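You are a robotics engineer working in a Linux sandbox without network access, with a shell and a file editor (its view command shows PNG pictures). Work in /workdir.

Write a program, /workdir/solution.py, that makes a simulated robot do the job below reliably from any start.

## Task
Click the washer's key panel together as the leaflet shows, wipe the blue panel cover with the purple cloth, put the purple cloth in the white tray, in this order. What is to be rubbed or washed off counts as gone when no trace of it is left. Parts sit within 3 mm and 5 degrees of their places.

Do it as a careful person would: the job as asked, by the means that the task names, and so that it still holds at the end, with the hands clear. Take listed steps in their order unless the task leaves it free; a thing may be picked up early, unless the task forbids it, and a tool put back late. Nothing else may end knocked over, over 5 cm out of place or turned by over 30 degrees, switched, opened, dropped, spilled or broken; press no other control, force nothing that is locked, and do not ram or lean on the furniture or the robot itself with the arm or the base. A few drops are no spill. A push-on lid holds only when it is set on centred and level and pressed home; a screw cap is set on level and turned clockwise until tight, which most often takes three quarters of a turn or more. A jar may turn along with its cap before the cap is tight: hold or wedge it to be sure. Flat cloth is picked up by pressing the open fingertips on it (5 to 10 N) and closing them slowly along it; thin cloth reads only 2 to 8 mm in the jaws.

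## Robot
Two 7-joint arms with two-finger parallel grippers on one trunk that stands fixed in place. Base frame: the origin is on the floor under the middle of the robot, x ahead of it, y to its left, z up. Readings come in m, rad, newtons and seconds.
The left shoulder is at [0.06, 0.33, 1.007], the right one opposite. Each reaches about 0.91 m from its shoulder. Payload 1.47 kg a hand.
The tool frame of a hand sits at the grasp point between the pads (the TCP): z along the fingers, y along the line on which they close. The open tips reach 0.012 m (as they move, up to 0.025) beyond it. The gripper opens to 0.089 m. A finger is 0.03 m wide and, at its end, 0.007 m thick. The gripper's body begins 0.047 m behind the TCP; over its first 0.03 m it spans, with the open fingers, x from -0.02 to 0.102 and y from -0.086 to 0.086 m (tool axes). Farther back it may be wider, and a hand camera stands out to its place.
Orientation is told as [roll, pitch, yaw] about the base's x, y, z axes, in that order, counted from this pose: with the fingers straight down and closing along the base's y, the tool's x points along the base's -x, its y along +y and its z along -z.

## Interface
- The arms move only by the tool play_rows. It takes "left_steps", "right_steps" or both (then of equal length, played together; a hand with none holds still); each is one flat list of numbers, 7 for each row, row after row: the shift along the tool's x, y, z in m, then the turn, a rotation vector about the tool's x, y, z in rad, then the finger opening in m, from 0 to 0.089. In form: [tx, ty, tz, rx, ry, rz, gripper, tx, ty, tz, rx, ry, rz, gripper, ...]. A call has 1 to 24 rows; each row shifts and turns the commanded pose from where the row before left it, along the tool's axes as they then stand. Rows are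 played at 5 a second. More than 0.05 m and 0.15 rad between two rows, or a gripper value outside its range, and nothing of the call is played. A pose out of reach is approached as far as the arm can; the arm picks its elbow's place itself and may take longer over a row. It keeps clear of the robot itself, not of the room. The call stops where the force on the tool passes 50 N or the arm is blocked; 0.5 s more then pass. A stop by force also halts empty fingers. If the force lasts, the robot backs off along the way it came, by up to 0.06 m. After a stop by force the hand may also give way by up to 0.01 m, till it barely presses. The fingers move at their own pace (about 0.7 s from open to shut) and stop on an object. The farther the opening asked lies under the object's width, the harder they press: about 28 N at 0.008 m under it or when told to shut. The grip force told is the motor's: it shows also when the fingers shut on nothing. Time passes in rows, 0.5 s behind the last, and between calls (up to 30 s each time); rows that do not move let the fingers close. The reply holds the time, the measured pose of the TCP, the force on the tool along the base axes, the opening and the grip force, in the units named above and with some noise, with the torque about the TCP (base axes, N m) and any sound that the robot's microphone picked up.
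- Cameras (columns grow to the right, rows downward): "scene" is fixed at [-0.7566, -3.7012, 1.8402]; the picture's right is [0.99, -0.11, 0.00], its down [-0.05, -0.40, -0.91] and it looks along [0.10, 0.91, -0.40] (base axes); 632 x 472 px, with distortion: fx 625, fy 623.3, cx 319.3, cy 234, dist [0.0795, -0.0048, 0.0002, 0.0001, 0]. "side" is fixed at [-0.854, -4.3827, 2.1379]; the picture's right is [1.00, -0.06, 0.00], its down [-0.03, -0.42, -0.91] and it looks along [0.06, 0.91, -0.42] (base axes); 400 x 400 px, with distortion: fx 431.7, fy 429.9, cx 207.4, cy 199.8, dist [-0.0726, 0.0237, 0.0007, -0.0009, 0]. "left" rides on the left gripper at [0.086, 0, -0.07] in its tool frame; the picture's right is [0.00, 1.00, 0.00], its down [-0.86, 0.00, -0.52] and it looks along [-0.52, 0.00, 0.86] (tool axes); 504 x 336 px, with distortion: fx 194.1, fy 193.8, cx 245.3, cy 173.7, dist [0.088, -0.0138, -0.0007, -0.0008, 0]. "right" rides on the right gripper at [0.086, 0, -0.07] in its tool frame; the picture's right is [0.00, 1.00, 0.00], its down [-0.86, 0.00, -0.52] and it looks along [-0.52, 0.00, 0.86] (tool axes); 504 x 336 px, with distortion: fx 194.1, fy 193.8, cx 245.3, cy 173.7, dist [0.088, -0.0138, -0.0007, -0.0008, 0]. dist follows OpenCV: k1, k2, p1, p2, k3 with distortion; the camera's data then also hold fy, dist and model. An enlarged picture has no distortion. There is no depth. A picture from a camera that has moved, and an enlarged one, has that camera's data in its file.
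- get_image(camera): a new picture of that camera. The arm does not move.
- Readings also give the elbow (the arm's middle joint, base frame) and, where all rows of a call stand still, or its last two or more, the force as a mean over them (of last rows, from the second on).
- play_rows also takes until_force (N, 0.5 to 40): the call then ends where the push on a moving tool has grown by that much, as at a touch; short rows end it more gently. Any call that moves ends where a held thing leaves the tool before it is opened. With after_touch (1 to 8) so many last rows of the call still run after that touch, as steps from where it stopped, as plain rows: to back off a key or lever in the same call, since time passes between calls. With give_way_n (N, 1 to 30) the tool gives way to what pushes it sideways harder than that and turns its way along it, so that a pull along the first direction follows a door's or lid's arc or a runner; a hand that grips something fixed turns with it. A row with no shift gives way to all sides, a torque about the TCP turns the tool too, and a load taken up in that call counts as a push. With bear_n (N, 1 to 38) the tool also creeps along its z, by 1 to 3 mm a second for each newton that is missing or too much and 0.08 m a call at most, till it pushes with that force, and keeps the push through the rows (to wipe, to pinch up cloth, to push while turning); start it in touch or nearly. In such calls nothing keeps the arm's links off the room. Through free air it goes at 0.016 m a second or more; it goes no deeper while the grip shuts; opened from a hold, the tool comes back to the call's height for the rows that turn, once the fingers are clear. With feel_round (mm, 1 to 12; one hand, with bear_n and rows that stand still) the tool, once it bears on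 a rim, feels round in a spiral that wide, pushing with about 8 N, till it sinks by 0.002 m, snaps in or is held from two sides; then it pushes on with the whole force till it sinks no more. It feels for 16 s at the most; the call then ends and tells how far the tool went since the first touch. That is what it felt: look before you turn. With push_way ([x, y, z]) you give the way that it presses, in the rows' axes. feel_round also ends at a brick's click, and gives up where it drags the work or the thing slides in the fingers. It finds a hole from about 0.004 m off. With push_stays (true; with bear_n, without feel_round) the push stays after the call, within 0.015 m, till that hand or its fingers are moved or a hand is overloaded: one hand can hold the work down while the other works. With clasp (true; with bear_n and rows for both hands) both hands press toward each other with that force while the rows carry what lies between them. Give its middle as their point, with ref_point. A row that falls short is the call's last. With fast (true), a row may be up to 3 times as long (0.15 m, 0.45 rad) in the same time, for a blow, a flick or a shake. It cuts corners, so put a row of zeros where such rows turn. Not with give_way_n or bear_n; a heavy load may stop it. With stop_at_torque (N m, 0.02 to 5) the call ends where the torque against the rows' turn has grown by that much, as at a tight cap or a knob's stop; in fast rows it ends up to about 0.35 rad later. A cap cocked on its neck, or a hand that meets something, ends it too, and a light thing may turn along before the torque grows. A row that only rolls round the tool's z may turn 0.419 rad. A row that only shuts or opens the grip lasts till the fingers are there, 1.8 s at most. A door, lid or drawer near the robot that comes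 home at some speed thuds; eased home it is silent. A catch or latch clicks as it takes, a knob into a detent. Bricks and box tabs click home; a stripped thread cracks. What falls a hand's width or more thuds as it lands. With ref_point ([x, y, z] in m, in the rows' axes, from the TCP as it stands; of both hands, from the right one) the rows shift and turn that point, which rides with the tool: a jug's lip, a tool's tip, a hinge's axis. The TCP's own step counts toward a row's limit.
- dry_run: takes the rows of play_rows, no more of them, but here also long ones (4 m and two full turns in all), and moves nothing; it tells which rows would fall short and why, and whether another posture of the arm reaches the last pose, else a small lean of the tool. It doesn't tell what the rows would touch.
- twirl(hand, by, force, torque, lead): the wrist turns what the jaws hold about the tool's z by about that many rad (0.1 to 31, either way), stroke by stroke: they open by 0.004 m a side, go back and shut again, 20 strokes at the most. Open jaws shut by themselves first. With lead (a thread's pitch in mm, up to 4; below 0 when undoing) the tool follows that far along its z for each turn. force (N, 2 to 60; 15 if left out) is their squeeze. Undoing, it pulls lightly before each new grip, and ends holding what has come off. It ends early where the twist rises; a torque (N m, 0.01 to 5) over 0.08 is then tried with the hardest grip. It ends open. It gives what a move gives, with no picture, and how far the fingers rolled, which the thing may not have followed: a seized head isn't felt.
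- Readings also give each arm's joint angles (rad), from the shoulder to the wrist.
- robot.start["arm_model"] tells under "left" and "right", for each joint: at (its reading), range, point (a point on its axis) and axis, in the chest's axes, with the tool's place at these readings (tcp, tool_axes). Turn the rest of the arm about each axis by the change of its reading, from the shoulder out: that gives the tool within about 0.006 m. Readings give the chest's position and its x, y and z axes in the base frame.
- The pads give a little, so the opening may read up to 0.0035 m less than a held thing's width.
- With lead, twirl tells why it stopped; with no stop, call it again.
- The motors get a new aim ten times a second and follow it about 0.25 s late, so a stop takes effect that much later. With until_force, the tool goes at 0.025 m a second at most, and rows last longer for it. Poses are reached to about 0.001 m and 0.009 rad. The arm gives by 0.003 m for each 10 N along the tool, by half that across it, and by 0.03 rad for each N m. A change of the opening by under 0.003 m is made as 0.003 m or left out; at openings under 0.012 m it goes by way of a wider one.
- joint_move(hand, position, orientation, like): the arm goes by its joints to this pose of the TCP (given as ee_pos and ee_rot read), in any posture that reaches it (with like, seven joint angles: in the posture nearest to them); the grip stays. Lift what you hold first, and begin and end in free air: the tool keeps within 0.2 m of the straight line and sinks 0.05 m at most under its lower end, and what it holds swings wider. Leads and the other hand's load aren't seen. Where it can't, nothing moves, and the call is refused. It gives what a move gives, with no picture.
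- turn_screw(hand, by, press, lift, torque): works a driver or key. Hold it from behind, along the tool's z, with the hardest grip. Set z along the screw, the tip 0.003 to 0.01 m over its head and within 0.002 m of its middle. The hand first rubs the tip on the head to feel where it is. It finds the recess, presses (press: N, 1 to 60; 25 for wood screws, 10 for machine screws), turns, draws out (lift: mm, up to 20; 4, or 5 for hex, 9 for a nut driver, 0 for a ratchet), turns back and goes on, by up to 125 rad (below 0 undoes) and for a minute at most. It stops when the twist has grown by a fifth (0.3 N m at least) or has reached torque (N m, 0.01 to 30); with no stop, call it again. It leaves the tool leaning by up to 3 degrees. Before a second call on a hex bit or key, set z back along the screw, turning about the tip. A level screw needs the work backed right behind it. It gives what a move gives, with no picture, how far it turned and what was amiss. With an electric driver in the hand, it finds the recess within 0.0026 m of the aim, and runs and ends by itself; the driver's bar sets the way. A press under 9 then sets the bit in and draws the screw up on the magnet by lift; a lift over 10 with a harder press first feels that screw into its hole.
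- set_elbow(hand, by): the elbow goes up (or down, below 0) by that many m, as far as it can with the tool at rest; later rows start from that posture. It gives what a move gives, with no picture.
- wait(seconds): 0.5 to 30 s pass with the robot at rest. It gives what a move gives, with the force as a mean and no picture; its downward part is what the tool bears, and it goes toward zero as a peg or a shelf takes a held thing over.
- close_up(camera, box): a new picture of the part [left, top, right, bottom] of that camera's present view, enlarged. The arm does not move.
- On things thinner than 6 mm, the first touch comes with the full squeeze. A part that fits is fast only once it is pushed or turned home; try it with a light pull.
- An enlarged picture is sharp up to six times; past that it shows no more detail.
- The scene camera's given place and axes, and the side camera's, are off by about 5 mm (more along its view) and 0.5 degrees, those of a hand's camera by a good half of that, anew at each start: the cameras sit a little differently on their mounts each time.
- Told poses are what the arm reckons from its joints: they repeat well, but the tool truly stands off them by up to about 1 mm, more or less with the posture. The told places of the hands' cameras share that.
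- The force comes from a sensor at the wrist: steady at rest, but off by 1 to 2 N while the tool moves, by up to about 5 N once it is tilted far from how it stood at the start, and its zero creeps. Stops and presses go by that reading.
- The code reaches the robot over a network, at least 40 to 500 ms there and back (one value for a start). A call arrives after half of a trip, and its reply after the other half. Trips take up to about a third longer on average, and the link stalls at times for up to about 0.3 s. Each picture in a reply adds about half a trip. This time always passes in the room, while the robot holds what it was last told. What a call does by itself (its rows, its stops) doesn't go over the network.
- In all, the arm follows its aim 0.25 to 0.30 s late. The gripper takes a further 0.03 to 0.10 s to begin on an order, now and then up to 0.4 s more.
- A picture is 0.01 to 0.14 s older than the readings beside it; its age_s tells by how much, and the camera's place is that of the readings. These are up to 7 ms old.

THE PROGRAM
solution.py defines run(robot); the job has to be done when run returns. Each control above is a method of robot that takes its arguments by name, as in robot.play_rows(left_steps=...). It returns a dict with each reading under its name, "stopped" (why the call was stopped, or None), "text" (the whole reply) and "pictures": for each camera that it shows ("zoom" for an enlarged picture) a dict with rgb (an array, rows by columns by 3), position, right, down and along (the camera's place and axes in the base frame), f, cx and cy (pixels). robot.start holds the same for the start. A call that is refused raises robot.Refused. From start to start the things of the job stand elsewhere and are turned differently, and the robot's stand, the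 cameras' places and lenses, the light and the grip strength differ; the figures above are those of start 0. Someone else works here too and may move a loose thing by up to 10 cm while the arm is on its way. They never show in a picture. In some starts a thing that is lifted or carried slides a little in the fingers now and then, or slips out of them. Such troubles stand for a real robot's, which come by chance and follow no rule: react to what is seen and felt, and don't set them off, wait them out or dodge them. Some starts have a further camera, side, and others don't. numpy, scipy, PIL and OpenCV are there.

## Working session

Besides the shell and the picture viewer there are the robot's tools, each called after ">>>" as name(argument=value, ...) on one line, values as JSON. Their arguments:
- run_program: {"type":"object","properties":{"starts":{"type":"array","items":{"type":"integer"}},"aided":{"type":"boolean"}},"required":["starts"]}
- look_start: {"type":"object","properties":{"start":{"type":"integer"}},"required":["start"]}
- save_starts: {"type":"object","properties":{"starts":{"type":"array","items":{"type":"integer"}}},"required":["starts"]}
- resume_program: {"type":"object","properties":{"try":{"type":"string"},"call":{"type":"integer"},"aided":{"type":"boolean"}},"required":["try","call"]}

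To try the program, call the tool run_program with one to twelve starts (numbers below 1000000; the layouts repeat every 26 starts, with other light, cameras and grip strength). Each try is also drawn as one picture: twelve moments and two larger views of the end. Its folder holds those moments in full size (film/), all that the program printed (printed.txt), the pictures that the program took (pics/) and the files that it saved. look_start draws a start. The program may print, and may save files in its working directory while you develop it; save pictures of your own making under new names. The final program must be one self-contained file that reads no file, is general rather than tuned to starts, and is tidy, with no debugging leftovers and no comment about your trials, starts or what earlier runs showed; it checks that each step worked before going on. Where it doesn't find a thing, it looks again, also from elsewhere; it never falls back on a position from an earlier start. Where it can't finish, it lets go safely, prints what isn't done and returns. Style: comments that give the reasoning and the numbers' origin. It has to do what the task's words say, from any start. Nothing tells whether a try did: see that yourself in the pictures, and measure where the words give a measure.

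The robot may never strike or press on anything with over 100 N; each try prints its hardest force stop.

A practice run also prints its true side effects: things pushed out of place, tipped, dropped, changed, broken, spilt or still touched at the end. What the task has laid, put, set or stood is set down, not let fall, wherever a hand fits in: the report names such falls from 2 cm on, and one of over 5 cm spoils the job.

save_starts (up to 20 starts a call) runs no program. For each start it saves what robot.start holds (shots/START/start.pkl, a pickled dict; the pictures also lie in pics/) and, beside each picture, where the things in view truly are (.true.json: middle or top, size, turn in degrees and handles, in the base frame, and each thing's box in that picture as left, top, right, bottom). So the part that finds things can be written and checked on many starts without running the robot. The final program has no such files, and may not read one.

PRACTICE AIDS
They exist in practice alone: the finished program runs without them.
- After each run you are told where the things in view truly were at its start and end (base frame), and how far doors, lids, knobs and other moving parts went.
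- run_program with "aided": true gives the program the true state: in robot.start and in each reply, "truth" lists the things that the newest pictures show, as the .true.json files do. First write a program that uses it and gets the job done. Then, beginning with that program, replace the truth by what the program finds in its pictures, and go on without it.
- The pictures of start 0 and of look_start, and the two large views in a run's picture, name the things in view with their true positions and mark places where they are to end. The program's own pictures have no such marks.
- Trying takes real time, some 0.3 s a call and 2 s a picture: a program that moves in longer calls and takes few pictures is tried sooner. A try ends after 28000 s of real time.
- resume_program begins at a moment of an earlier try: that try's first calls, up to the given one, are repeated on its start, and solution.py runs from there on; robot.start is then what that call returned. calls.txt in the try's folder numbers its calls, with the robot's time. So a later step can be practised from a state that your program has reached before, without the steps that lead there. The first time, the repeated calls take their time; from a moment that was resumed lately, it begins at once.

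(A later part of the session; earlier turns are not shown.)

View /workdir/runs/064_start127/film.png

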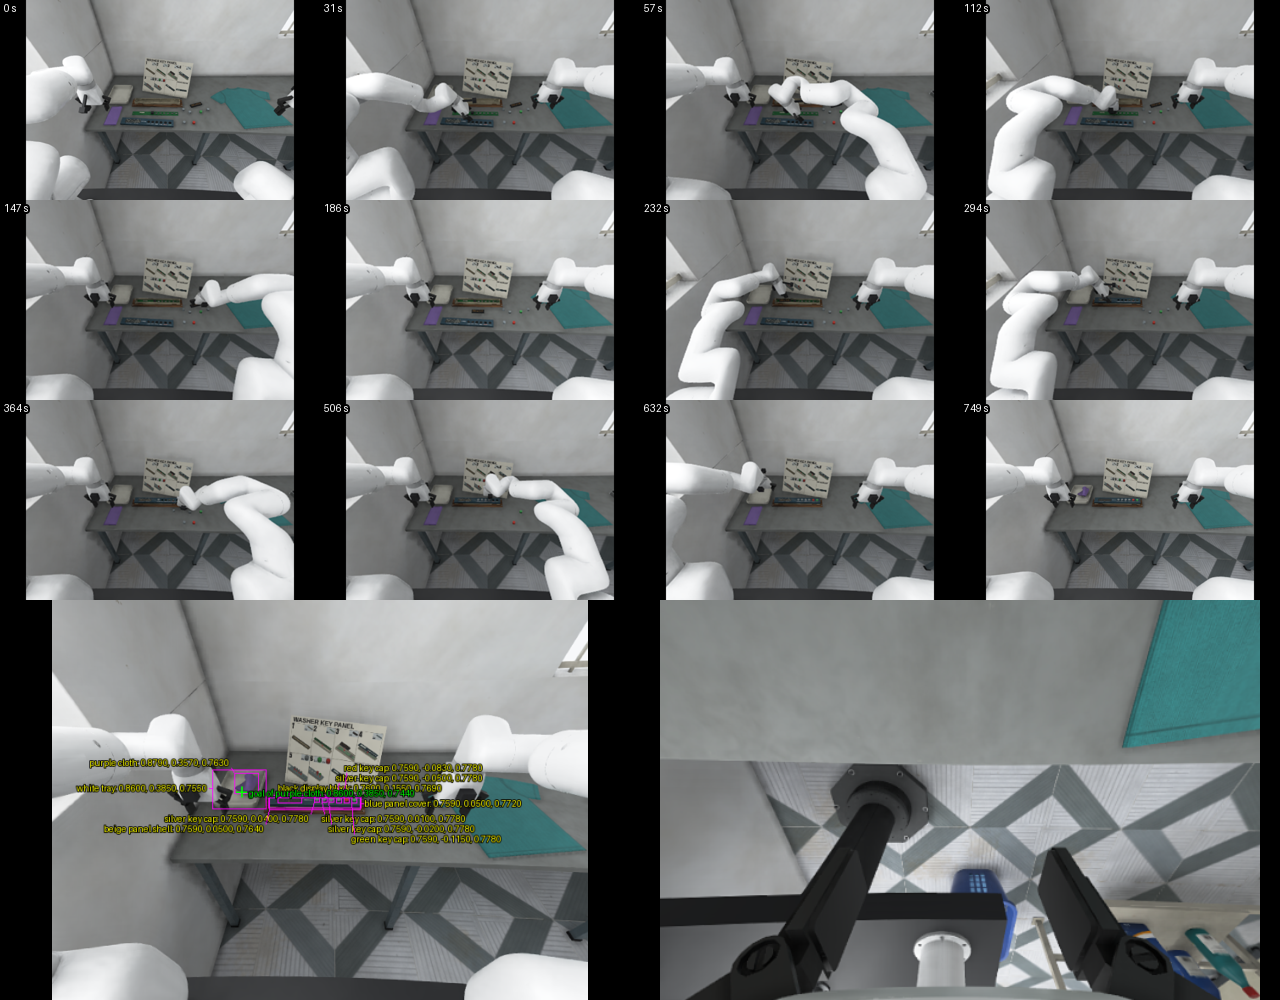

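```bash
cd /workdir; cat src/d_hand.py
```

```text
# ---------------------------------------------------------------------------------- the hands

class Grip:
    """How a hand takes a part: the tool's attitude in the part's frame, the point (u, v, w) for
    the fingers' lowest edge, and the opening (mm) on the way down and for letting go."""

    def __init__(self, part, heading, tilt, point, opening, release=None):
        self.part, self.R, self.point = part, attitude(heading * DEG, tilt * DEG), np.array(point, float)
        self.opening, self.release = opening * MM, (release or opening) * MM

    def tool(self, pose):
        return pose @ fingers_at(self.point * MM, self.R, self.part.width)

    def stance(self, pose):
        """60 mm higher and a little back, the camera sees the part past the fingers. The arm
        stands nearly as it will for the grip, so its errors are the same for both."""
        tool = self.tool(pose.levelled())
        return tool.shifted(0.06 * UP - 0.025 * unit(tool.R[:, 0] * [1, 1, 0]))


# The board is thin and fits the shell closely, so it is carried by its relay.
BOARD_GRIP = Grip(BOARD, 90, 15, (RELAY, -12.5, 3.6), 30)
# The fingertips go 5 mm into the shell with the display: 28 + 2 * 7 of its 44 mm. Opened by more
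# than 1 mm in there, they wedge and lift the shell.
DISPLAY_GRIP = Grip(DISPLAY, 0, 20, (-5, 0, 7), 45, release=28.6)
# By one end and tilted backward, so that the hand can swing the display through 99 degrees.
TURNING_GRIP = Grip(DISPLAY, 0, -15, (51, 0, 0.5), 45)
# A display that leans on the rim from within is held by two opposite edges, low over the board.
RIM_GRIP = Grip(DISPLAY, 0, 10, (-5, 0, 3.5), 45)
# Tilted along the cover, the left hand reaches the shell and its camera sees the holes.
COVER_GRIP = Grip(COVER, 0, 30, (-35, 0, 2), 75)
# 24 degrees bring the first hole within the right hand's reach. Next to a fitted cap there are
# 10 mm for a finger.
CAP_GRIP = Grip(CAP, 0, 24, (-4, 0, 8.5), 32, release=22.5)


class Hand:
    """One arm with its gripper, its wrist sensor and its camera."""

    def __init__(self, robot, side):
        self.robot, self.side = robot, side
        self.outward = 1 if side == "left" else -1
        self.shoulder = np.array(robot.start["chest position"]) + [0.06, 0.33 * self.outward, 0]
        self.mount, self.tint = Pose(), np.zeros(3)
        self.table = 0.74       # a usual table's height, for the first look; then measured
        self.part = None        # what the hand holds ...
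        self.held = Pose()      # ... how that sits in the tool's frame ...
        self.origin = Pose()    # ... and the tool's pose when it took it
        self.snaps = 0
        self.other, self.parked = None, False
        self.read(robot.start)
        self.aim, self.opening = self.pose, WIDE_OPEN

    def read(self, reply):
        turned = Rotation.from_euler("xyz", reply[self.side + "_ee_rot"]).as_matrix()
        self.pose = Pose(turned @ np.diag([-1.0, 1.0, -1.0]), reply[self.side + "_ee_pos"])
        self.gap = reply[self.side + "_finger_gap"]
        self.force = np.array(reply[self.side + "_wrist_force"])
        self.joints, self.elbow = reply[self.side + "_joint angles"], reply[self.side + "_elbow"]
        self.stopped = reply["stopped"] or ("out of reach" if "out of reach" in reply["text"] else None)
        self.snaps += any("snap" in line for line in reply["text"].split("\n") if line.startswith("heard"))

    # ---- moving

    def wrist(self, tool):
        """The wrist as seen from the shoulder. By the arm's model it is 0.247 m behind the TCP
        and 0.076 m off the tool's axis, on the shoulder's side."""
        fingers = tool.R[:, 2]
        line = tool.t - 0.247 * fingers - self.shoulder
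        return line - 0.076 * unit(line - fingers * (line @ fingers))

    def spare_reach(self, tool):
        """How far the arm (0.297 + 0.351 m) is from being stretched out, or the hand from the wall;
        below 0, do not go there. The last joint turns about 135 degrees either way from ahead."""
        if abs(angles_of(tool.R)[0]) > 132 * DEG:
            return -1.0
        return min(0.645 - norm(self.wrist(tool)), side_room(tool))

    def wrist_bend(self, tool):
        """The angle between forearm and fingers with the elbow up; it counts against the pose
        once the fingers rise above the forearm's line. Near 0 the wrist may flip over."""
        wrist = self.wrist(tool)
        at_wrist = np.arccos(min((0.351 ** 2 + wrist @ wrist - 0.297 ** 2) / (2 * 0.351 * norm(wrist)), 1))
        dip = at_wrist + 12.7 * DEG - np.arcsin(unit(wrist)[2])   # the forearm is cranked by 12.7 degrees
        out = unit(wrist * [1, 1, 0])
        above, aside = tool.R[:, 2] @ (np.sin(dip) * out + np.cos(dip) * UP), tool.R[:, 2] @ np.cross(UP, out)
        return np.hypot(above, aside) - 2 * max(above, 0)

    def ease(self, tool):
        """Ranks poses: first by reach, then by the wrist's bend; easy ones rank alike."""
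        return min(self.spare_reach(tool), 0.005), min(self.wrist_bend(tool), 0.3)

    def view_of(self, point, distance, heading=0, tilt=31):
        """A pose from which the camera looks at a point, as near that tilt as the arm likes."""
        views = [camera_over(point, distance, heading * DEG, other * DEG)
                 for other in sorted(range(-9, 52, 5), key=lambda other: abs(other - tilt))]
        return max(views, key=self.ease)

    def rows(self, *poses, step=0.045, rest=3):
        """Rows from the present aim through some poses, halting at each so no corner is cut."""
        rows, last = [], self.aim
        for goal in poses:
            start, change = last, angles_of(goal.R) - angles_of(last.R)
            count = int(np.ceil(max(norm(goal.t - start.t) / step, np.abs(change).sum() / 0.14) - 1e-6))
            for share in np.arange(1, count + 1) / max(count, 1):
                pose = blend(start, goal, share)
                if side_room(pose) < min(side_room(last), -0.01):
                    raise Trouble("the left hand would come too near the wall")
                rows.append([*last.R.T @ (pose.t - last.t), *turn_of(last.R.T @ pose.R), self.opening])
                last = pose
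            rows += self.still(1 if count and rest else 0)
        return rows + self.still(max(rest - 1, 0))

    def still(self, count):
        return [[0, 0, 0, 0, 0, 0, self.opening]] * count

    def send(self, rows, **options):
        self.parked = False
        for first in range(0, len(rows), 24):
            batch = np.array(rows[first:first + 24], float)
            self.read(self.robot.play_rows(**{self.side + "_steps": batch.ravel().tolist()}, **options))
            for row in batch:
                self.aim = self.aim @ Pose(turn(row[3:6]), row[:3])
            if self.stopped:
                self.aim = self.pose   # a stop also sets the robot's aim to where the hand is
                break

    def play(self, rows, **options):
        """Play rows; False if they were stopped. Raises Trouble when what was held is gone."""
        self.send(rows, **options)
        if self.part and not self.holds(self.part):
            name, self.part = self.part.name, None
            raise Trouble(f"the {name} slipped out of the fingers")
        if self.stopped == "out of reach":
            raise Trouble(f"the {self.side} arm cannot reach that far")
        return not self.stopped

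    def move(self, *poses, step=0.045):
        """Move through free air, and make sure of having arrived."""
        if not self.play(self.rows(*poses, step=step)):
            if "left the tool" not in self.stopped or not self.play(self.rows(poses[-1], step=step)):
                raise Trouble(f"the {self.side} arm was stopped: {self.stopped}")
        miss = self.pose.t - self.aim.t
        if norm(miss) > 6 * MM:
            self.aim = self.pose
            raise Trouble(f"the {self.side} arm cannot get where it should")
        # Readings are rounded and the joints stick a little: trust aim and reading by halves.
        self.aim = Pose(turn(turn_of(self.pose.R @ self.aim.R.T) / 2) @ self.aim.R, self.aim.t + miss / 2)

    def nudge(self, goal):
        """Steps under 1 mm or 0.4 degrees are lost in the joints' friction: go by a detour."""
        self.move(goal.turned(np.array([1, 1, 2]) * DEG).shifted(6 * MM * UP), goal)

    def rise(self, height, step=0.015):
        self.move(self.aim.shifted(height * UP), step=step)

    def lifted(self, pose, height):
        """A pose raised to at least this height over the table, and drawn in if the arm is too short."""
        pose = pose.shifted(UP * max(0, self.table + height - pose.t[2]))
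        wrist = self.wrist(pose)
        return pose.shifted(-unit(wrist * [1, 1, 0]) * max(norm(wrist) - 0.642, 0))

    def travel(self, goal, opening=WIDE_OPEN):
        """Go over all that stands on the table, with the other arm out of the way. The finished
        panel is 48 mm high, and the tips are up to 30 mm under the TCP."""
        if not self.other.parked:
            self.other.park()
        if self.aim.t[2] < self.table + 0.085:
            self.move(self.lifted(self.aim, 0.09), step=0.02)
        if abs(self.joints[2]) > 1.1 or abs(self.joints[4]) > 2 or abs(self.elbow[1]) > 0.44:
            self.park()
        if not self.part:
            self.opening = opening
        # A wide turn may take tilted fingers through the forearm's line. The arm avoids that by
        # swinging its elbow out, as far as the wall; so such a turn is made with the fingers down.
        ends = self.aim, self.lifted(goal, 0.09)
        headings, detour = [angles_of(end.R)[0] for end in ends], []
        if np.ptp(headings) > 45 * DEG and min(self.wrist_bend(blend(*ends, i / 6)) for i in range(1, 6)) < 0.3:
            detour = [self.lifted(Pose(attitude(heading, 8 * DEG), end.t), 0.09)
                      for heading, end in zip(headings, ends)]
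        self.move(*detour, ends[1], goal)

    def park(self):
        """Get out of the way, and into a plain posture: with many moves the elbow drifts sideways,
        till the shoulder or the wrist flips over and comes near the end of its range."""
        if self.aim.t[2] < self.table + 0.15:   # a joint move may sink by 0.05 m
            self.send(self.rows(self.lifted(self.aim, 0.09), self.lifted(self.aim, 0.16), step=0.03))
        self.read(self.robot.joint_move(hand=self.side, position=[0.52, 0.35 * self.outward, self.table + 0.22],
                                        orientation=[0, 0, np.pi], like=[0, 0.1, 0, 2, 0, 1.1, 0]))
        self.aim, self.parked = self.pose, not self.stopped
        if self.stopped:
            raise Trouble(f"the {self.side} arm was stopped: {self.stopped}")

    def face_forward(self):
        """Roll the hand so that its camera is on the far side, the way its last joint allows."""
        model = self.robot.start["arm_model"][self.side]
        sense = np.sign(np.dot(model["axis"][6], model["tool_axes"][2]))
        heading = angles_of(self.pose.R)[0]
        roll = min((heading, heading - np.copysign(2 * np.pi, heading)), key=lambda a: abs(self.joints[6] + sense * a))
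        self.play([[0, 0, 0, 0, 0, roll / 10, self.opening]] * 10 + self.still(2))

    # ---- feeling

    def touch(self, depth, newtons=3, step=0.002, way=-UP):
        """Advance until something pushes back; True if it did."""
        for _ in range(2):
            goal = self.aim.shifted(way * depth)
            if self.play(self.rows(goal, step=step, rest=0), until_force=newtons):
                return False
            if "left the tool" not in self.stopped:
                break
            depth = (goal.t - self.pose.t) @ way
        return True

    def give(self):
        """How the arm yields to a force at the tool (m/N), as measured by pressing on the table.

        It is soft this far out, and a push from below also bends it outward.
        """
        out = (self.pose.t - self.shoulder) * [1, 1, 0]
        softness, out = (norm(out) / 0.72) ** 1.3 * MM, unit(out)
        axes = np.array([out, np.cross(UP, out), UP])
        return softness * axes.T @ np.array([[0.6, 0, 0.33], [0, 0.7, 0], [0.33, 0, 0.97]]) @ axes

    def bear(self, newtons, zero):
        """Change the aim so that the hand presses straight down with this force."""
        missing = UP * newtons - (self.force - zero)
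        self.play(self.rows(self.aim.shifted(-self.give() @ missing), step=0.003))

    def feel_for(self, top, R, spread=0.0):
        """Set the fingertips lightly on a place. Returns what the sensor reads in free air."""
        self.travel(fingers_at(top + 0.011 * UP, R, spread), spread)
        self.play(self.still(1))
        zero = self.force
        if not self.touch(0.022, 2, 0.001):
            raise Trouble("the fingertips find nothing where the part was seen")
        self.play(self.still(3))
        return zero

    def press_home(self, top, R, levels):
        """Press a part with the closed fingertips, harder step by step, till it snaps; True if it did.

        `top` is where its top belongs. If it was that low from the first touch on, and bears the
        whole force in silence, it had snapped before.
        """
        before, zero = self.snaps, self.feel_for(top, R)
        height = self.pose.t[2]
        for newtons in levels:
            # The catches take within 2 mm: far more means that something else is yielding.
            if self.snaps > before or height - self.pose.t[2] > 4 * MM:
                break
            self.bear(newtons, zero)
        self.bear(1, zero)
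        off = np.array([height, self.pose.t[2]]) - fingers_at(top, R, 0).t[2]
        self.rise(0.015)
        return self.snaps > before or abs(off).max() < 3.5 * MM

    def drag(self, top, R, spread, way, twist=0.0):
        """Draw a part along by its top: the pads grip better than what it lies on. The push of
        4 N is renewed every 8 mm, as the part may sink off what it leans on."""
        zero = self.feel_for(top, R, spread)
        count = int(norm(way) / 0.008) + 1
        for _ in range(count):
            self.bear(4, np.r_[self.force[:2], zero[2]])
            goal = Pose(turn(UP * twist / count) @ self.aim.R, self.aim.t + way / count)
            self.play(self.rows(goal, step=0.002), until_force=12)

    def shove(self, edge, R, way):
        """Push a part by an upper edge with the side of the closed fingers. They come down 10 mm
        clear of it, till they are 8 mm under it or just over what lies behind."""
        run_up = 0.017 * unit(way)
        self.travel(fingers_at(edge - run_up + 0.012 * UP, R, 0), 0)
        if self.touch(0.02, 2):
            self.rise(0.002)
        self.play(self.rows(self.aim.shifted(run_up + way), step=0.004), until_force=8)

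    def wiggle(self, radius, twist=0.0):
        """Rub the held part round in a widening spiral with 3 N, so that it drops into its seat."""
        centre = self.aim.shifted(-self.give() @ UP * 3)
        rows, last = [], self.aim
        for a in np.linspace(0, 5 * np.pi, 21):
            share = a / (5 * np.pi)
            pose = Pose(turn(UP * twist * share * np.sin(1.6 * a)) @ centre.R,
                        centre.t + radius * share * np.array([np.cos(a), np.sin(a), 0]))
            rows.append([*last.R.T @ (pose.t - last.t), *turn_of(last.R.T @ pose.R), self.opening])
            last = pose
        if self.play(rows + self.still(2)):
            self.play(self.rows(self.pose))   # aim at where it has come to rest: that ends the push

    # ---- holding

    def jaws(self, opening):
        self.opening = opening
        self.play(self.still(4))

    def holds(self, part):
        if part is CLOTH:
            return 1.5 * MM < self.gap < 18 * MM
        return abs(self.gap - part.width) < 2 * MM

    def take(self, pose, grip):
        """Come down round a part, feeling for anything in the way, and close on it."""
        part, tool, up = grip.part, grip.tool(pose), pose.R[:, 2]
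        self.opening = grip.opening
        self.move(tool.shifted(0.024 * up))
        if self.touch(0.024, 4, 0.004, -up):
            tips = self.pose.t - fingers_at(np.zeros(3), self.pose.R, self.gap).t
            if pose.place_of(tips)[2] > part.size[2] - 3:
                raise Trouble(f"the fingers met something on the way to the {part.name}")
        self.play(self.still(2))
        self.held, self.origin = self.pose.inverse() @ pose, self.pose
        self.jaws(0)
        if not self.holds(part):
            self.jaws(grip.opening)
            raise Trouble(f"the jaws did not close on the {part.name}")
        self.part = part

    def pinch(self):
        """Press the open fingertips on the cloth with 7 N, close them slowly, and lift it."""
        self.play(self.still(2))
        zero = self.force
        if not self.touch(0.075, 3, 0.003):
            raise Trouble("the fingers do not meet the cloth")
        self.origin = self.pose
        self.play(self.still(6), bear_n=7)
        closing = [[0, 0, 0, 0, 0, 0, gap] for gap in np.linspace(self.opening, 0, 21)[1:]]
        self.opening = 0
        self.play(closing + self.still(3), bear_n=7)
        if not self.holds(CLOTH):
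            self.jaws(self.gap + 0.02)
        self.play(self.rows(self.aim.shifted(0.03 * UP), step=0.008, rest=5))
        self.aim = self.pose   # the press has moved the robot's aim; in free air the hand shows it
        if not self.holds(CLOTH):
            raise Trouble("the fingers did not get hold of the cloth")
        self.part = CLOTH
        if zero[2] - self.force[2] > 1:   # the cloth weighs next to nothing, the tray 1.6 N
            self.set_down(self.gap + 0.02)
            raise Trouble("the fingers had caught something under the cloth")
        self.rise(0.115, 0.02)

    def holding(self):
        return self.pose @ self.held

    def tool_for(self, goal):
        """The tool pose that brings the held part to a pose."""
        return goal @ self.held.inverse()

    def release(self, opening):
        self.part = None
        self.jaws(opening)

    def set_down(self, opening):
        """Lower what is held just over the table till it rests, and let it go."""
        if not self.touch(0.03, 2):
            raise Trouble(f"the {self.part.name} does not meet the table")
        self.release(opening)

    def withdraw(self):
        """After a mishap: put what is still held back where it was, and get clear."""
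        try:
            if self.part:
                top = max(self.aim.t[2], self.origin.t[2]) + 0.02 - self.table
                self.move(self.lifted(self.aim, top), self.lifted(self.origin, top), step=0.02)
                self.move(self.origin.shifted(0.02 * UP), step=0.02)
                self.touch(0.025, step=0.003)
        except Trouble as trouble:
            print(f"  {trouble}")
        if self.part:
            self.release(self.gap + (0.035 if self.part is CLOTH else 0.01))
        if self.aim.t[2] < self.table + 0.085:
            self.send(self.rows(self.lifted(self.aim, 0.09), step=0.01))

    # ---- looking

    def look(self, *regions):
        """A wide picture, and an enlarged one of each region (points in the base frame)."""
        picture = self.robot.get_image(camera=self.side)["pictures"][self.side]
        shots = [Shot(picture, self.gap, self.mount, self.tint)]
        size = np.array(shots[0].rgb.shape[1::-1])
        for region in regions:
            pixels = np.clip(shots[0].project(region), 0, size)
            half = np.maximum(np.ptp(pixels, axis=0) / 2, size / 12)   # sharp up to six times
            middle = np.clip((pixels.min(0) + pixels.max(0)) / 2, half, size - half)
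            box = [int(value) for value in (*middle - half, *middle + half)]
            picture = self.robot.close_up(camera=self.side, box=box)["pictures"]["zoom"]
            shots.append(Shot(picture, self.gap, self.mount, self.tint))
        return shots

    def look_at(self, part, pose, *more):
        return self.look(*(pose.carry(detail) for detail in part.details), *more)
```

```bash
cd /workdir; grep -n "def prepare" -B3 -A60 src/f_job.py; grep -n "def calibrate" -A50 src/*.py | cut -c1-170; grep -n "def side_room" -B3 -A12 src/a_geometry.py; grep -n "def camera_over" -A14 src/*.py; grep -n "def attitude" -A30 src/a_geometry.py; cat dev/debug.py; cat build.sh; ls dev
```

```text
165-                    hand.withdraw()
166-        raise Trouble(f"{TRIES} tries have failed")
167-
168:    def prepare(self):
169-        for hand in (self.left, self.right):
170-            hand.face_forward()
171-        for hand in (self.left, self.right):
172-            self.cover = self.insist(calibrate, hand, self.cover)
173-
174-    def just_missed(self, pose):
175-        return bool(self.missed) and pose.near(self.missed, 0.016, 60 * DEG)
176-
177-    def pick_up(self, hand, lying, grip, blocked=False):
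178-        """Take a long part. If the fingers cannot get round it where it lies, slide it clear."""
179-        pose = max((lying, lying.levelled()), key=lambda way: min(hand.spare_reach(grip.tool(way)), 0))
180-        tool = grip.tool(pose)
181-        if grip.part.top and (blocked or hand.spare_reach(tool) < -3 * MM or self.just_missed(tool)):
182-            self.missed = None
183-            slide_clear(hand, grip.part, lying)
184-            raise Trouble(f"the {grip.part.name} had to be slid clear first")
185-        self.missed = tool
186-        hand.take(pose, grip)
187-        self.missed = None
188-
189-    def measure_shell(self):
190-        """The shell has a millimetre of play in its jig, so it is measured anew for each part."""
191-        hand, stance = self.left, from_above(self.left, SHELL, 0.18)
192-        if not self.shell:
193-            self.shell = find(hand, SHELL, stance).levelled()
194-            return
195-        hand.travel(stance(self.shell))
196-        fit = Fit(SHELL.shapes, self.shell, hand.look_at(SHELL, self.shell), LEVEL, (3, 1.5, 0.8))
197-        if fit.sure:   # else a part lies on it
198-            self.shell = fit.pose.levelled()
199-
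200-    # ---- the board
201-
202-    def fit_board(self):
203-        hand = self.left
204-        self.measure_shell()
205-        seat = self.shell.moved(w=BOARD_SEAT)
206-        board = find(hand, BOARD, BOARD_GRIP.stance)
207-        if not rests_in(board, seat, 2.5, 1.5):
208-            self.pick_up(hand, board, BOARD_GRIP)
209-            hover = self.shell.moved(w=28)   # 4 mm over the rim
210-            carry(hand, hover.moved(w=5), hover)
211-            lower_into_seat(hand, BOARD_GRIP, BOARD_BUT_RELAY, hover, 15)   # on the pins it has sunk 7
212-            board = find(hand, BOARD, BOARD_GRIP.stance, seat)
213-            if not rests_in(board, seat, 2.5, 1.5):
214-                raise Trouble("the board does not lie down on its pins")
215-        self.board = board.levelled()
216-
217-    # ---- the display
218-
219-    def by_header(self, display):
220-        """Whether it lies on the header's half of the jig, where only the left hand can work."""
221-        u, v, _ = self.shell.place_of(display.t)
222-        return u < 0 and abs(v) < 50
223-
224-    def left_reach(self, display):
225-        return min(map(self.left.spare_reach, (DISPLAY_GRIP.stance(display), DISPLAY_GRIP.tool(display.levelled()))))
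226-
227-    def look_for_display(self):
228-        """It lies on the right at first. After a fall it may be anywhere, and any side up."""
src/e_find.py:130:def calibrate(hand, guess):
src/e_find.py-131-    """Find the camera's true place on the hand (it is told up to 8 mm wrong) and the table's
src/e_find.py-132-    height, from five views of the cover: its outline and six holes fix its pose well.
src/e_find.py-133-    Returns that pose; guess is where the other hand has seen it, if it has."""
src/e_find.py-134-    fits = (search(COVER, [shot], hand.table, guess and refine(COVER, guess, [shot], hand.table))
src/e_find.py-135-            for shot in survey(hand))
src/e_find.py-136-    cover = next((fit.pose for fit in fits if fit and fit.share > 0.5), None)
src/e_find.py-137-    if not cover:
src/e_find.py-138-        raise Trouble("the blue cover is not to be seen")
src/e_find.py-139-    spot = 60 if hand.side == "left" else 130   # among the holes, toward this arm
src/e_find.py-140-    hand.mount, sightings = Pose(), []
src/e_find.py-141-    for heading, tilt in ((-80, 31), (-40, 1), (0, 21), (40, 1), (80, 31)):
src/e_find.py-142-        view = hand.view_of(cover.at(spot, 0, 14), 0.2, heading, tilt)
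src/e_find.py-143-        if hand.spare_reach(view) > 0:
src/e_find.py-144-            hand.travel(view)
src/e_find.py-145-            shots = hand.look_at(COVER, cover)
src/e_find.py-146-            fit = Fit(COVER.shapes, cover, shots, ANYHOW, (10, 6, 3, 1.5, 0.8))
src/e_find.py-147-            if fit.lost or not fit.sure:
src/e_find.py-148-                fit = Fit(COVER.shapes, search(COVER, shots, hand.table, fit).pose, shots, ANYHOW, (1.5, 0.8))
src/e_find.py-149-            if fit.sure:
src/e_find.py-150-                sightings.append((shots[0].told, fit))
src/e_find.py-151-                cover = fit.pose
src/e_find.py-152-    if len(sightings) < 4:
src/e_find.py-153-        raise Trouble("the cover was not seen from enough sides")
src/e_find.py-154-    mount, cover, miss = camera_mount(sightings)
src/e_find.py-155-    if miss > 5:
src/e_find.py-156-        raise Trouble("the views of the cover do not agree")
src/e_find.py-157-    hand.mount, hand.table = mount, cover.t[2]
src/e_find.py-158-    return cover.levelled()
src/e_find.py-159-
src/e_find.py-160-
src/e_find.py-161-def find_in_hand(hand, shapes, grip, shots, reaches):
src/e_find.py-162-    """Correct how the held part sits. Between the pads it can only slide, or turn about the line
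src/e_find.py-163-    on which they close; if it is not where it was, those ways are tried."""
src/e_find.py-164-    across = np.abs(grip.R[:, 1]).round()
src/e_find.py-165-    along = np.cross(across, UP)
src/e_find.py-166-    slack = np.r_[4 - 3 * across, 1.2 + 2 * across]
src/e_find.py-167-    expected, best = hand.holding(), None
src/e_find.py-168-    changes = [(a, b, c) for a in (0, -4, 4, -9, 9) for b in (0, -3, -7, 3) for c in (0, -4, 4)]
src/e_find.py-169-    for tip, drop, slide in sorted(changes, key=norm):
src/e_find.py-170-        start = expected.turned(across * tip * DEG, grip.point).moved(*(drop * UP + slide * along))
src/e_find.py-171-        fit = Fit(shapes, start, shots, slack, reaches, grip.point)
src/e_find.py-172-        if best is None or fit.share > best.share:
src/e_find.py-173-            best = fit
src/e_find.py-174-        if best.sure and best.share > 0.68:
src/e_find.py-175-            break
src/e_find.py-176-    if not best.sure:
src/e_find.py-177-        raise Trouble(f"the {hand.part.name} is not seen in the fingers as it should be")
src/e_find.py-178-    hand.held = hand.pose.inverse() @ best.pose
src/e_find.py-179-
src/e_find.py-180-
141-WORKSPACE = 0.53    # how far to the left the hand may go: there the table ends at a wall
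142-
143-
144:def side_room(tool):
145-    return WORKSPACE - (tool.carry(BULK[:, :3])[:, 1] + BULK[:, 3]).max()
146-
147-
148-def camera_over(point, distance, heading=0.0, tilt=31 * DEG):
149-    """Tool pose from which the camera looks at a point."""
150-    R = attitude(heading, tilt)
151-    return Pose(R, point - R @ (CAMERA.t + distance * CAMERA.R[:, 2]))
src/a_geometry.py:148:def camera_over(point, distance, heading=0.0, tilt=31 * DEG):
src/a_geometry.py-149-    """Tool pose from which the camera looks at a point."""
src/a_geometry.py-150-    R = attitude(heading, tilt)
src/a_geometry.py-151-    return Pose(R, point - R @ (CAMERA.t + distance * CAMERA.R[:, 2]))
108:def attitude(heading=0.0, tilt=0.0, lean=0.0):
109-    """Tool axes: the camera's side faces the heading, and the fingers tilt toward it.
110-
111-    The tilt is about the line on which the fingers close, so the pads stay upright. At 31
112-    degrees the camera looks straight down. A lean tips the pads too and only serves reach.
113-    """
114-    return Rotation.from_euler("ZYX", [heading, -tilt, lean]).as_matrix() @ FINGERS_DOWN
115-
116-
117-def angles_of(R):
118-    return Rotation.from_matrix(R @ FINGERS_DOWN).as_euler("ZYX") * [1, -1, 1]
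119-
120-
121-def blend(start, goal, share):
122-    """A tool pose on the way. Heading, tilt and lean change evenly, so it never turns round the back."""
123-    angles = (1 - share) * angles_of(start.R) + share * angles_of(goal.R)
124-    return Pose(attitude(*angles), (1 - share) * start.t + share * goal.t)
125-
126-
127-def tip_reach(gap):
128-    """How far the tips stand beyond the TCP: they swing on 55 mm links, from 12 to 25 mm."""
129-    return np.sqrt(0.055 ** 2 - (gap / 2 - 0.0089) ** 2) - 0.030
130-
131-
132-def fingers_at(point, R, gap):
133-    """Tool pose that puts the lowest edge of the tilted, 30 mm wide fingers at a point."""
134-    side = 0.015 * np.clip(-R[2, 0] / 0.05, -1, 1)
135-    return Pose(R, point - R @ [side, 0, tip_reach(gap)])
136-
137-
138-# Balls (x, y, z, radius) round the fingers, the gripper's body, the camera and the wrist.


# ======================= development wrapper (not part of the final program) =======================
import pickle, sys, os, builtins, traceback
np.set_printoptions(suppress=True, linewidth=200, precision=2)
_LOG = open('log.txt', 'w'); _STATE = dict(t=0, n=0, pic=0, truth=[], calls=0)
def log(*a): print(f"{_STATE['calls']:4d} {_STATE['t']:6.1f}", *a, file=_LOG, flush=True) if False else builtins.print(f"{_STATE['calls']:4d} {_STATE['t']:6.1f}", *a, file=_LOG, flush=True)
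def print(*a): builtins.print(f"[{_STATE['t']:.0f}]", *a); log('#####', *a)
def show(p): return f"{(p.t*1000).round(1)} {np.degrees(Rotation.from_matrix(p.R).as_euler('xyz')).round(1)}"
def _caller(skip=('play', 'send', '_send', 'move', '_play', '_fit', '_look', 'look_at', '<genexpr>', '<listcomp>', 'wrapped')):
    f = sys._getframe(2); names = []
    while f and len(names) < 2:
        if f.f_code.co_name not in skip: names.append(f.f_code.co_name)
        f = f.f_back
    return '<'.join(names)
_read0 = Hand.read
def _read(self, r):
    _read0(self, r); _STATE['t'] = r['time']; self.reply = r
    if r.get('truth'): _STATE['truth'] = r['truth']
Hand.read = _read
_play0 = Hand.send
def _play(self, rows, **k):
    who = _caller()
    try: return _play0(self, rows, **k)
    finally:
        notes = [(l[:17] if 'as much as' in l else l[:260]) for l in self.reply['text'].split('\n') if not l.startswith(('left_', 'right_', 'chest', 'time', 'head pan')) and 'joints allow' not in l]
        a = np.degrees(angles_of(self.pose.R)).round(1)
        log(f"{self.side[0].upper()} {who} n={len(rows)} p={(self.pose.t*1000).round(1)} a={a} d={((self.pose.t-self.aim.t)*1000).round(1)} gap={self.gap*1000:.1f} F={self.force} q={np.array(self.reply[self.side+'_joint angles']).round(1)} e={self.reply[self.side+'_elbow'][1]:.2f}", *notes)
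Hand.send = _play
_look0 = Hand.look
os.makedirs('shots', exist_ok=True)
def _look(self, *regions):
    shots = _look0(self, *regions); _STATE['pic'] += 1
    for s in shots: s.number = _STATE['pic']
    pickle.dump(dict(pics=[s.picture for s in shots], gap=self.gap, mount=(self.mount.R, self.mount.t), tint=self.tint, table=self.table, side=self.side, who=_caller(),
                     tool=(self.pose.R, self.pose.t), held=(self.held.R, self.held.t), part=self.part and self.part.name), open(f"shots/{_STATE['pic']:03d}.pkl", 'wb'))
    log(f"PIC {_STATE['pic']} {self.side} {_caller()}", [s.rgb.shape[:2] for s in shots[1:]])
    return shots
Hand.look = _look
_shot0 = Shot.__init__
def _shot(self, picture, *a): _shot0(self, picture, *a); self.picture = picture
Shot.__init__ = _shot
_fit0 = Fit.__init__
def _fit(self, shapes, start, shots, *a, **k):
    _fit0(self, shapes, start, shots, *a, **k)
    name = next((p.name for p in (SHELL, BOARD, DISPLAY, COVER, CAP, TRAY) if p.shapes is shapes), 'other').split()[-1]
    log(f"   fit {name} {_caller()} {show(self.pose)} moved {show(start.inverse() @ self.pose)} share {self.share:.2f} lost {self.lost} n {self.count}")
Fit.__init__ = _fit
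_mount0 = camera_mount
def camera_mount(s):
    m, c, miss = _mount0(s); log('MOUNT', show(m), 'cover', show(c), 'miss', round(miss, 2), len(s)); return m, c, miss
class _Enough(Exception): pass
class _Counted:
    def __init__(s, robot): s._r = robot
    def __getattr__(s, n):
        v = getattr(s._r, n)
        if n in ('start', 'Refused') or not callable(v): return v
        def wrapped(**k):
            _STATE['calls'] += 1
            if _STATE['calls'] > _STATE.get('limit', 650): raise _Enough()
            return v(**k)
        return wrapped
_insist0 = Job.insist
def _insist(self, step, *a):
    r = _insist0(self, step, *a)
    pickle.dump({k: (lambda v: ('pose', v.R, v.t) if isinstance(v, Pose) else v)(v) for k, v in
                 {**{k: v for k, v in self.__dict__.items() if not isinstance(v, Hand) and k != 'robot'},
                  **{f'{h.side}.{k}': getattr(h, k) for h in (self.left, self.right) for k in ('mount', 'tint', 'table', 'opening')}}.items()}, open(f"state_{_STATE['calls']}.pkl", 'wb'))
    return r
Job.insist = _insist
_run0 = run
def run(robot):
    try: _run0(_Counted(robot))
    except _Enough: print('CUT OFF by the development wrapper')
#!/bin/bash
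# build.sh [extra files...]: concatenate the source parts into solution.py
cd /workdir; cat src/*.py "$@" > solution.py; python -m py_compile solution.py && echo built $(wc -l < solution.py) lines
base.py
before63.py
capset.py
comp.py
debug.py
dims.py
e1.py
e2.py
e40.py
e41.py
e42.py
e43.py
e44.py
e45.py
e46.py
e47.py
e48.py
e49.py
e50.py
e51.py
e52.py
e53.py
e54.py
e55.py
e56.py
e57.py
e58.py
e59.py
edit.py
ends.py
ends63.py
ev.sh
ex1.py
ex10.py
ex11.py
ex12.py
ex13.py
ex2.py
ex20.py
ex21.py
ex22.py
ex23.py
ex24.py
ex25.py
ex26.py
ex27.py
ex28.py
ex29.py
ex3.py
ex4.py
ex5.py
ex6.py
ex7.py
ex8.py
ex9.py
findset.py
hand.py
hand_old.py
kin.py
lg.sh
lib.py
mounts006.pkl
names.py
ortho.py
pics.py
plan1.py
plan2.py
resume.py
sheet.py
stress.py
strip63.py
t1.py
t10.py
t11.py
t12.py
t13.py
t14.py
t2.py
t20.py
t21.py
t22.py
t23.py
t24.py
t25.py
t26.py
t27.py
t28.py
t29.py
t3.py
t30.py
t31.py
t32.py
t33.py
t34.py
t35.py
t36.py
t4.py
t40.py
t41.py
t42.py
t43.py
t44.py
t5.py
t6.py
t7.py
t8.py
t9.py
t_cap2.py
t_cap3.py
t_caps.py
vis.py
```

```bash
cd /workdir; grep -n "def survey" -B2 -A22 src/e_find.py; sed -n 136,146p src/a_geometry.py; for d in runs/062_*; do echo $d; grep -E " L " $d/log.txt | sed -n 3,9p | cut -c1-200 | sed -E 's/ d=.*q=/ q=/'; done | head -70; cat dev/kin.py | head -60
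```

```text
12-
13-
14:def survey(hand):
15-    for x, y in SURVEYS[hand.side]:
16-        hand.travel(hand.view_of(np.array([x, y * hand.outward, hand.table]), 0.32))
17-        shot = hand.look()[0]
18-        if not hand.tint.any():
19-            plan = Plan(shot, hand.table)
20-            hand.tint = shot.tint = np.median(plan.colours[plan.seen], 0)   # most of it is table
21-        yield shot
22-
23-
24-def on_digits(display, shot):
25-    """The display's dark patch takes in its side and its shadow: a line through the orange digits
26-    places it better, and keeps the fit from taking one row of their strokes for the next."""
27-    for half_width in (17, 12):
28-        places = grid(np.arange(-50, 51), np.arange(-half_width, half_width + 1), 12)
29-        points = display.carry(places * MM)
30-        weight = (orange(shot.colours(points)) * shot.sees(points)).ravel()
31-        if weight.sum() < 100:   # the strokes cover some 450 square mm
32-            return None
33-        u, v, _ = places.reshape(-1, 3).T
34-        slope, offset = np.polyfit(u, v, 1, w=np.sqrt(weight))
35-        display = display.moved(np.average(u, weights=weight), offset).turned(UP * slope)
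36-    return display


# Balls (x, y, z, radius) round the fingers, the gripper's body, the camera and the wrist.
BULK = np.array([(0, y, z, 0.03) for y, z in ((0.035, 0), (-0.035, 0), (0.06, -0.06), (-0.06, -0.06))]
                + [(0.08, 0, -0.075, 0.035), (0, 0, -0.247, 0.05)])
WORKSPACE = 0.53    # how far to the left the hand may go: there the table ends at a wall


def side_room(tool):
    return WORKSPACE - (tool.carry(BULK[:, :3])[:, 1] + BULK[:, 3]).max()

runs/062_start100
   6   17.4 L travel<calibrate n=21 p=[579.2  12.7 849.3] a=[-80.2  31.   -0.1] q=[ 0.1  0.5  0.4  1.9  0.6  0.5 -1.4] e=0.29
   9   22.0 L travel<calibrate n=12 p=[598.2 -40.1 856.1] a=[-40.    0.8   0. ] q=[ 0.7  0.7 -0.1  1.3  0.1  1.1 -0.1] e=0.19
  12   26.2 L travel<calibrate n=11 p=[567.3 -27.3 853.6] a=[ 0.2 21.2 -0.3] q=[ 1.   0.5 -0.4  1.9 -0.1  0.5  0.8] e=0.19
  15   30.4 L travel<calibrate n=11 p=[597.3 -14.8 855.6] a=[39.9  1.1  0.4] q=[ 0.9  0.7 -0.4  1.4  0.3  1.1  1.1] e=0.17
  18   34.8 L travel<calibrate n=12 p=[578.  -52.5 851.8] a=[80.3 25.7 -0.1] q=[ 1.   1.1 -0.6  0.9  0.1  1.5  2. ] e=0.10
  21   37.8 L park<travel n=5 p=[577.  -52.5 899.4] a=[80.2 26.1  0. ] q=[ 1.   1.1 -0.6  0.8  0.1  1.6  2. ] e=0.11
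  42   74.8 L travel<survey n=10 p=[583.8  79.6 954.6] a=[-0.2 31.1  0. ] q=[ 0.3  0.1  0.2  2.1 -0.6  0.5  0.9] e=0.29
runs/062_start101
   7   21.1 L travel<calibrate n=21 p=[545.1  94.8 844.6] a=[-80.2  31.   -0.1] q=[-0.1  0.3  0.5  2.2  0.7  0.5 -1.7] e=0.32
  10   25.3 L travel<calibrate n=12 p=[566.   47.3 851.1] a=[-40.   1.  -0.] q=[ 0.5  0.5  0.   1.8 -0.   0.9 -0.2] e=0.24
  13   29.6 L travel<calibrate n=11 p=[531.7  60.1 851.3] a=[ 0.1 20.9 -0.2] q=[ 0.8  0.2 -0.2  2.2 -0.3  0.4  0.9] e=0.25
  16   33.7 L travel<calibrate n=11 p=[562.7  68.8 851.1] a=[39.9  1.  -0.1] q=[ 0.7  0.4 -0.2  1.8  0.1  0.9  1.1] e=0.23
  19   37.9 L travel<calibrate n=12 p=[541.7  19.1 846.5] a=[80.  30.8 -0. ] q=[ 1.1  0.7 -0.4  1.4 -0.2  1.3  2.2] e=0.14
  22   40.8 L park<travel n=5 p=[542.5  18.6 899.7] a=[80.  30.8 -0. ] q=[ 1.1  0.7 -0.4  1.4 -0.2  1.4  2.1] e=0.15
  43   76.8 L travel<survey n=10 p=[583.1  79.7 956.2] a=[ 0.2 31.  -0.2] q=[ 0.4  0.1  0.1  2.1 -0.6  0.5  0.9] e=0.29
runs/062_start102
   6   17.3 L travel<calibrate n=21 p=[583.4  77.8 848.6] a=[-80.1  31.1   0. ] q=[ 0.   0.4  0.3  2.   0.7  0.6 -1.6] e=0.31
   9   21.2 L travel<calibrate n=12 p=[603.2  32.3 853.7] a=[-39.8   1.2   0.2] q=[ 0.6  0.6 -0.1  1.5  0.1  1.  -0.2] e=0.22
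  12   25.0 L travel<calibrate n=11 p=[569.4  41.6 854.2] a=[ 0. 21.  0.] q=[ 1.   0.4 -0.4  2.1 -0.1  0.4  0.7] e=0.22
  15   28.9 L travel<calibrate n=11 p=[600.5  50.9 854.6] a=[39.9  1.2 -0.1] q=[ 0.8  0.6 -0.4  1.6  0.2  1.   1. ] e=0.20
  18   32.8 L travel<calibrate n=12 p=[582.4   3.3 849.3] a=[79.7 31.   0.4] q=[ 1.1  1.  -0.6  1.1  0.   1.4  2. ] e=0.11
  21   35.4 L park<travel n=5 p=[582.5   3.4 900.5] a=[79.7 31.   0.4] q=[ 1.1  0.9 -0.7  1.1  0.   1.5  2. ] e=0.12
  42   68.6 L travel<survey n=10 p=[583.4  79.4 955.1] a=[-0.2 31.   0.3] q=[ 0.3  0.1  0.2  2.1 -0.6  0.5  0.9] e=0.29
runs/062_start103
   6   18.4 L travel<calibrate n=21 p=[543.9  88.7 848.3] a=[-80.   30.9   0.1] q=[-0.5  0.4  0.9  2.2  0.3  0.4 -1.4] e=0.37
   9   22.9 L travel<calibrate n=12 p=[567.7  41.4 853.1] a=[-40.    1.2   0.1] q=[ 0.2  0.5  0.3  1.7 -0.2  0.9 -0.1] e=0.27
  12   27.1 L travel<calibrate n=11 p=[532.5  53.1 854.1] a=[-0.3 21.   0.1] q=[ 0.5  0.2  0.1  2.2 -0.5  0.4  1. ] e=0.27
  15   31.4 L travel<calibrate n=11 p=[561.2  62.  853.3] a=[40.1  0.8  0.1] q=[ 0.4  0.4  0.1  1.8 -0.1  0.9  1.2] e=0.25
  18   35.8 L travel<calibrate n=12 p=[541.   12.  848.9] a=[80.  30.7  0.1] q=[ 0.9  0.7 -0.1  1.4 -0.4  1.4  2.3] e=0.16
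  21   38.9 L park<travel n=5 p=[541.2  11.7 899.3] a=[80.  31.1 -0. ] q=[ 0.9  0.7 -0.2  1.3 -0.4  1.5  2.2] e=0.17
  42   76.7 L travel<survey n=10 p=[581.5  79.2 955.2] a=[-0.3 30.9  0. ] q=[ 0.4  0.1  0.1  2.1 -0.6  0.5  0.9] e=0.29
runs/062_start104
   6   16.1 L travel<calibrate n=21 p=[560.8  70.8 852.7] a=[-80.1  31.   -0.1] q=[-0.6  0.6  1.1  2.1 -0.1  0.4 -1.1] e=0.41
   9   19.5 L travel<calibrate n=12 p=[581.4  21.8 857.8] a=[-39.7   1.    0.3] q=[ 0.2  0.6  0.5  1.6 -0.3  1.   0. ] e=0.28
  12   22.7 L travel<calibrate n=11 p=[550.   33.2 857.1] a=[ 0.1 20.9 -0.2] q=[ 0.4  0.3  0.2  2.1 -0.6  0.5  1. ] e=0.27
  15   25.8 L travel<calibrate n=11 p=[580.1  44.1 858.4] a=[39.9  1.2  0. ] q=[ 0.3  0.5  0.2  1.7 -0.2  1.   1.3] e=0.26
  18   29.0 L travel<calibrate n=12 p=[560.   -2.4 852.9] a=[79.9 30.9 -0. ] q=[ 0.8  0.8 -0.   1.2 -0.4  1.4  2.3] e=0.16
  21   30.9 L park<travel n=5 p=[560.1  -2.4 900.1] a=[79.9 30.9 -0. ] q=[ 0.8  0.8 -0.1  1.2 -0.4  1.5  2.2] e=0.16
  42   60.1 L travel<survey n=10 p=[583.5  80.2 956.4] a=[-0.1 31.  -0. ] q=[ 0.3  0.1  0.2  2.1 -0.6  0.5  0.9] e=0.30
runs/062_start105
   6   16.8 L travel<calibrate n=21 p=[567.5  27.9 847. ] a=[-79.8  31.   -0.1] q=[-0.2  0.5  0.7  2.   0.3  0.4 -1.3] e=0.33
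   9   20.2 L travel<calibrate n=12 p=[586.4 -18.6 852.9] a=[-39.8   1.1  -0.1] q=[ 0.5  0.6  0.1  1.5 -0.1  1.  -0.1] e=0.22
  12   23.4 L travel<calibrate n=11 p=[553.9  -8.  852.3] a=[-0.4 21.1 -0.1] q=[ 0.8  0.4 -0.2  2.  -0.3  0.5  0.9] e=0.22
  15   26.6 L travel<calibrate n=11 p=[586.    0.9 852.8] a=[40.1  1.1 -0.1] q=[ 0.7  0.6 -0.1  1.5  0.1  1.   1.2] e=0.20
  18   30.1 L travel<calibrate n=12 p=[566.6 -46.3 847.4] a=[79.8 31.1  0. ] q=[ 1.   1.  -0.4  0.9 -0.1  1.5  2.1] e=0.11
  21   32.1 L park<travel n=5 p=[567.2 -46.3 899.9] a=[79.8 31.1  0. ] q=[ 1.   1.  -0.4  0.8 -0.1  1.7  2.1] e=0.12
  42   63.1 L travel<survey n=10 p=[584.3  80.2 954.6] a=[-0.  31.2  0.2] q=[ 0.3  0.1  0.2  2.1 -0.6  0.5  1. ] e=0.29
runs/062_start106
   6   16.2 L travel<calibrate n=21 p=[558.1  -4.5 846.6] a=[-79.9  30.9   0.2] q=[ 0.2  0.4  0.3  2.   0.7  0.5 -1.5] e=0.28
   9   19.5 L travel<calibrate n=12 p=[572.6 -49.5 852.4] a=[-40.1   0.9   0.1] q=[ 0.8  0.7 -0.2  1.4  0.1  1.  -0.1] e=0.18
  12   22.6 L travel<calibrate n=11 p=[540.7 -39.9 851.3] a=[-0.1 20.8 -0.2] q=[ 1.2  0.5 -0.5  1.9 -0.   0.5  0.8] e=0.18
  15   25.8 L travel<calibrate n=11 p=[573.9 -30.8 852.2] a=[40.2  0.9  0. ] q=[ 1.   0.7 -0.5  1.5  0.3  1.1  1.1] e=0.16
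  18   29.1 L travel<calibrate n=12 p=[558.6 -68.4 849.7] a=[80.  26.2 -0. ] q=[ 1.1  1.1 -0.7  0.9  0.2  1.5  2. ] e=0.10
  21   31.0 L park<travel n=5 p=[558.6 -68.3 899.9] a=[80.  26.2 -0. ] q=[ 1.1  1.1 -0.7  0.8  0.2  1.6  2. ] e=0.10
  42   64.0 L travel<survey n=10 p=[582.4  79.5 954.7] a=[-0.3 30.9  0. ] q=[ 0.3  0.1  0.2  2.1 -0.6  0.5  0.9] e=0.29
runs/062_start107
   6   17.4 L travel<calibrate n=21 p=[576.4  31.1 851.9] a=[-80.3  31.    0.3] q=[-0.1  0.5  0.6  2.   0.4  0.5 -1.4] e=0.32
   9   21.6 L travel<calibrate n=12 p=[596.4 -17.8 857.8] a=[-39.8   1.    0.1] q=[ 0.5  0.7  0.1  1.4 -0.1  1.  -0.1] e=0.22
  12   25.5 L travel<calibrate n=11 p=[565.3  -7.4 857.5] a=[-0.1 20.9 -0. ] q=[ 0.8  0.4 -0.2  1.9 -0.3  0.5  0.9] e=0.21
  15   29.5 L travel<calibrate n=11 p=[593.9   3.7 857.6] a=[40.   1.2  0. ] q=[ 0.7  0.6 -0.2  1.5  0.1  1.   1.2] e=0.20
  18   33.7 L travel<calibrate n=12 p=[575.1 -42.3 852.3] a=[79.9 31.2  0.2] q=[ 1.   1.1 -0.4  0.8 -0.1  1.6  2.1] e=0.11
  21   36.4 L park<travel n=5 p=[575.  -42.4 899.8] a=[79.9 31.2  0.2] q=[ 1.   1.1 -0.4  0.7 -0.1  1.7  2.1] e=0.11
  42   78.5 L travel<survey n=10 p=[583.5  79.7 955.5] a=[-0.2 30.9  0. ] q=[ 0.3  0.1  0.2  2.1 -0.6  0.5  0.9] e=0.29
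runs/062_start108
   6   16.9 L travel<calibrate n=21 p=[586.   12.  855.5] a=[-80.   30.8   0.2] q=[ 0.1  0.5  0.4  1.9  0.6  0.5 -1.4] e=0.29
   9   20.3 L travel<calibrate n=12 p=[605.5 -38.3 860.2] a=[-40.    1.1  -0.3] q=[ 0.7  0.7 -0.1  1.3  0.1  1.1 -0.2] e=0.19
  12   23.6 L travel<calibrate n=11 p=[576.  -28.8 858.5] a=[-0.1 20.9  0.2] q=[ 1.   0.5 -0.4  1.8 -0.   0.5  0.7] e=0.18
  15   26.9 L travel<calibrate n=11 p=[605.4 -15.4 859.9] a=[40.1  1.1  0.1] q=[ 0.8  0.7 -0.4  1.3  0.3  1.1  1.1] e=0.17
  18   30.4 L travel<calibrate n=12 p=[587.4 -52.  856.5] a=[80.1 26.   0. ] q=[ 1.   1.1 -0.6  0.8  0.1  1.6  2. ] e=0.11
import numpy as np, pickle
from scipy.spatial.transform import Rotation as Rot
from scipy.optimize import least_squares
R0 = np.diag([-1.0, 1.0, -1.0])
def rot(roll=0., pitch=0., yaw=0.):
    return Rot.from_euler('xyz', [roll, pitch, yaw]).as_matrix() @ R0
class Kin:
    def __init__(s, start, side):
        m = start['arm_model'][side]
        s.at = np.array(m['at']); s.rng = np.array(m['range']); s.pt = np.array(m['point']) + np.array(start['chest position'])
        s.ax = np.array(m['axis']); s.ax /= np.linalg.norm(s.ax, axis=1)[:, None]
        s.tcp = np.array(m['tcp']) + np.array(start['chest position']); s.R = np.array(m['tool_axes']).T
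    def fk(s, q, pts=False):
        R = np.eye(3); t = np.zeros(3); P = []
        for i in range(7):
            P.append(R @ s.pt[i] + t)
            Ri = Rot.from_rotvec(s.ax[i]*(q[i]-s.at[i])).as_matrix()
            t = t + R @ (s.pt[i] - Ri @ s.pt[i]); R = R @ Ri
        if pts: return np.array(P)
        return R @ s.tcp + t, R @ s.R
    def wrist(s, p, R):
        "distance from shoulder to the wrist centre for the best / worst last joint"
        z = R[:, 2]; c = p - z*0.247
        d = c - s.pt[0]; dz = d @ z; dr = np.linalg.norm(d - dz*z)
        return np.hypot(dz, dr-0.076)
if __name__ == '__main__':
    st = pickle.load(open('shots/0/start.pkl', 'rb'))
    for side in ('left', 'right'):
        k = Kin(st, side)
        print(side, np.linalg.norm(k.pt[3]-k.pt[1]), np.linalg.norm(k.pt[4]-k.pt[3]), k.pt[6]-k.pt[5], k.tcp-k.pt[6])
    L, R = Kin(st, 'left'), Kin(st, 'right')
    print(R.fk([0.553, 1.08, 0.084, 0.471, -0.161, 1.464, -2.548]), R.wrist(np.array([0.6842, 0.0505, 0.9492]), rot(0,-0.152,0)))
    for name, k, sg in (('L', L, 1), ('R', R, -1)):
      for y in (0.23, 0.15, 0.1, 0.05, 0.02, -0.02, -0.06, -0.1, -0.13):
        for z in (0.78, 0.83):
            p = np.array([0.76, y, z])
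            print(name, y, z, 'pitch', [round(k.wrist(p, rot(0, -np.radians(a), 0)), 3) for a in (0, 5, 10, 15, 20, 25, 30)], 'roll', [round(k.wrist(p, rot(-sg*np.radians(a), 0, 0)), 3) for a in (10, 20, 30, 40, 50)])
```

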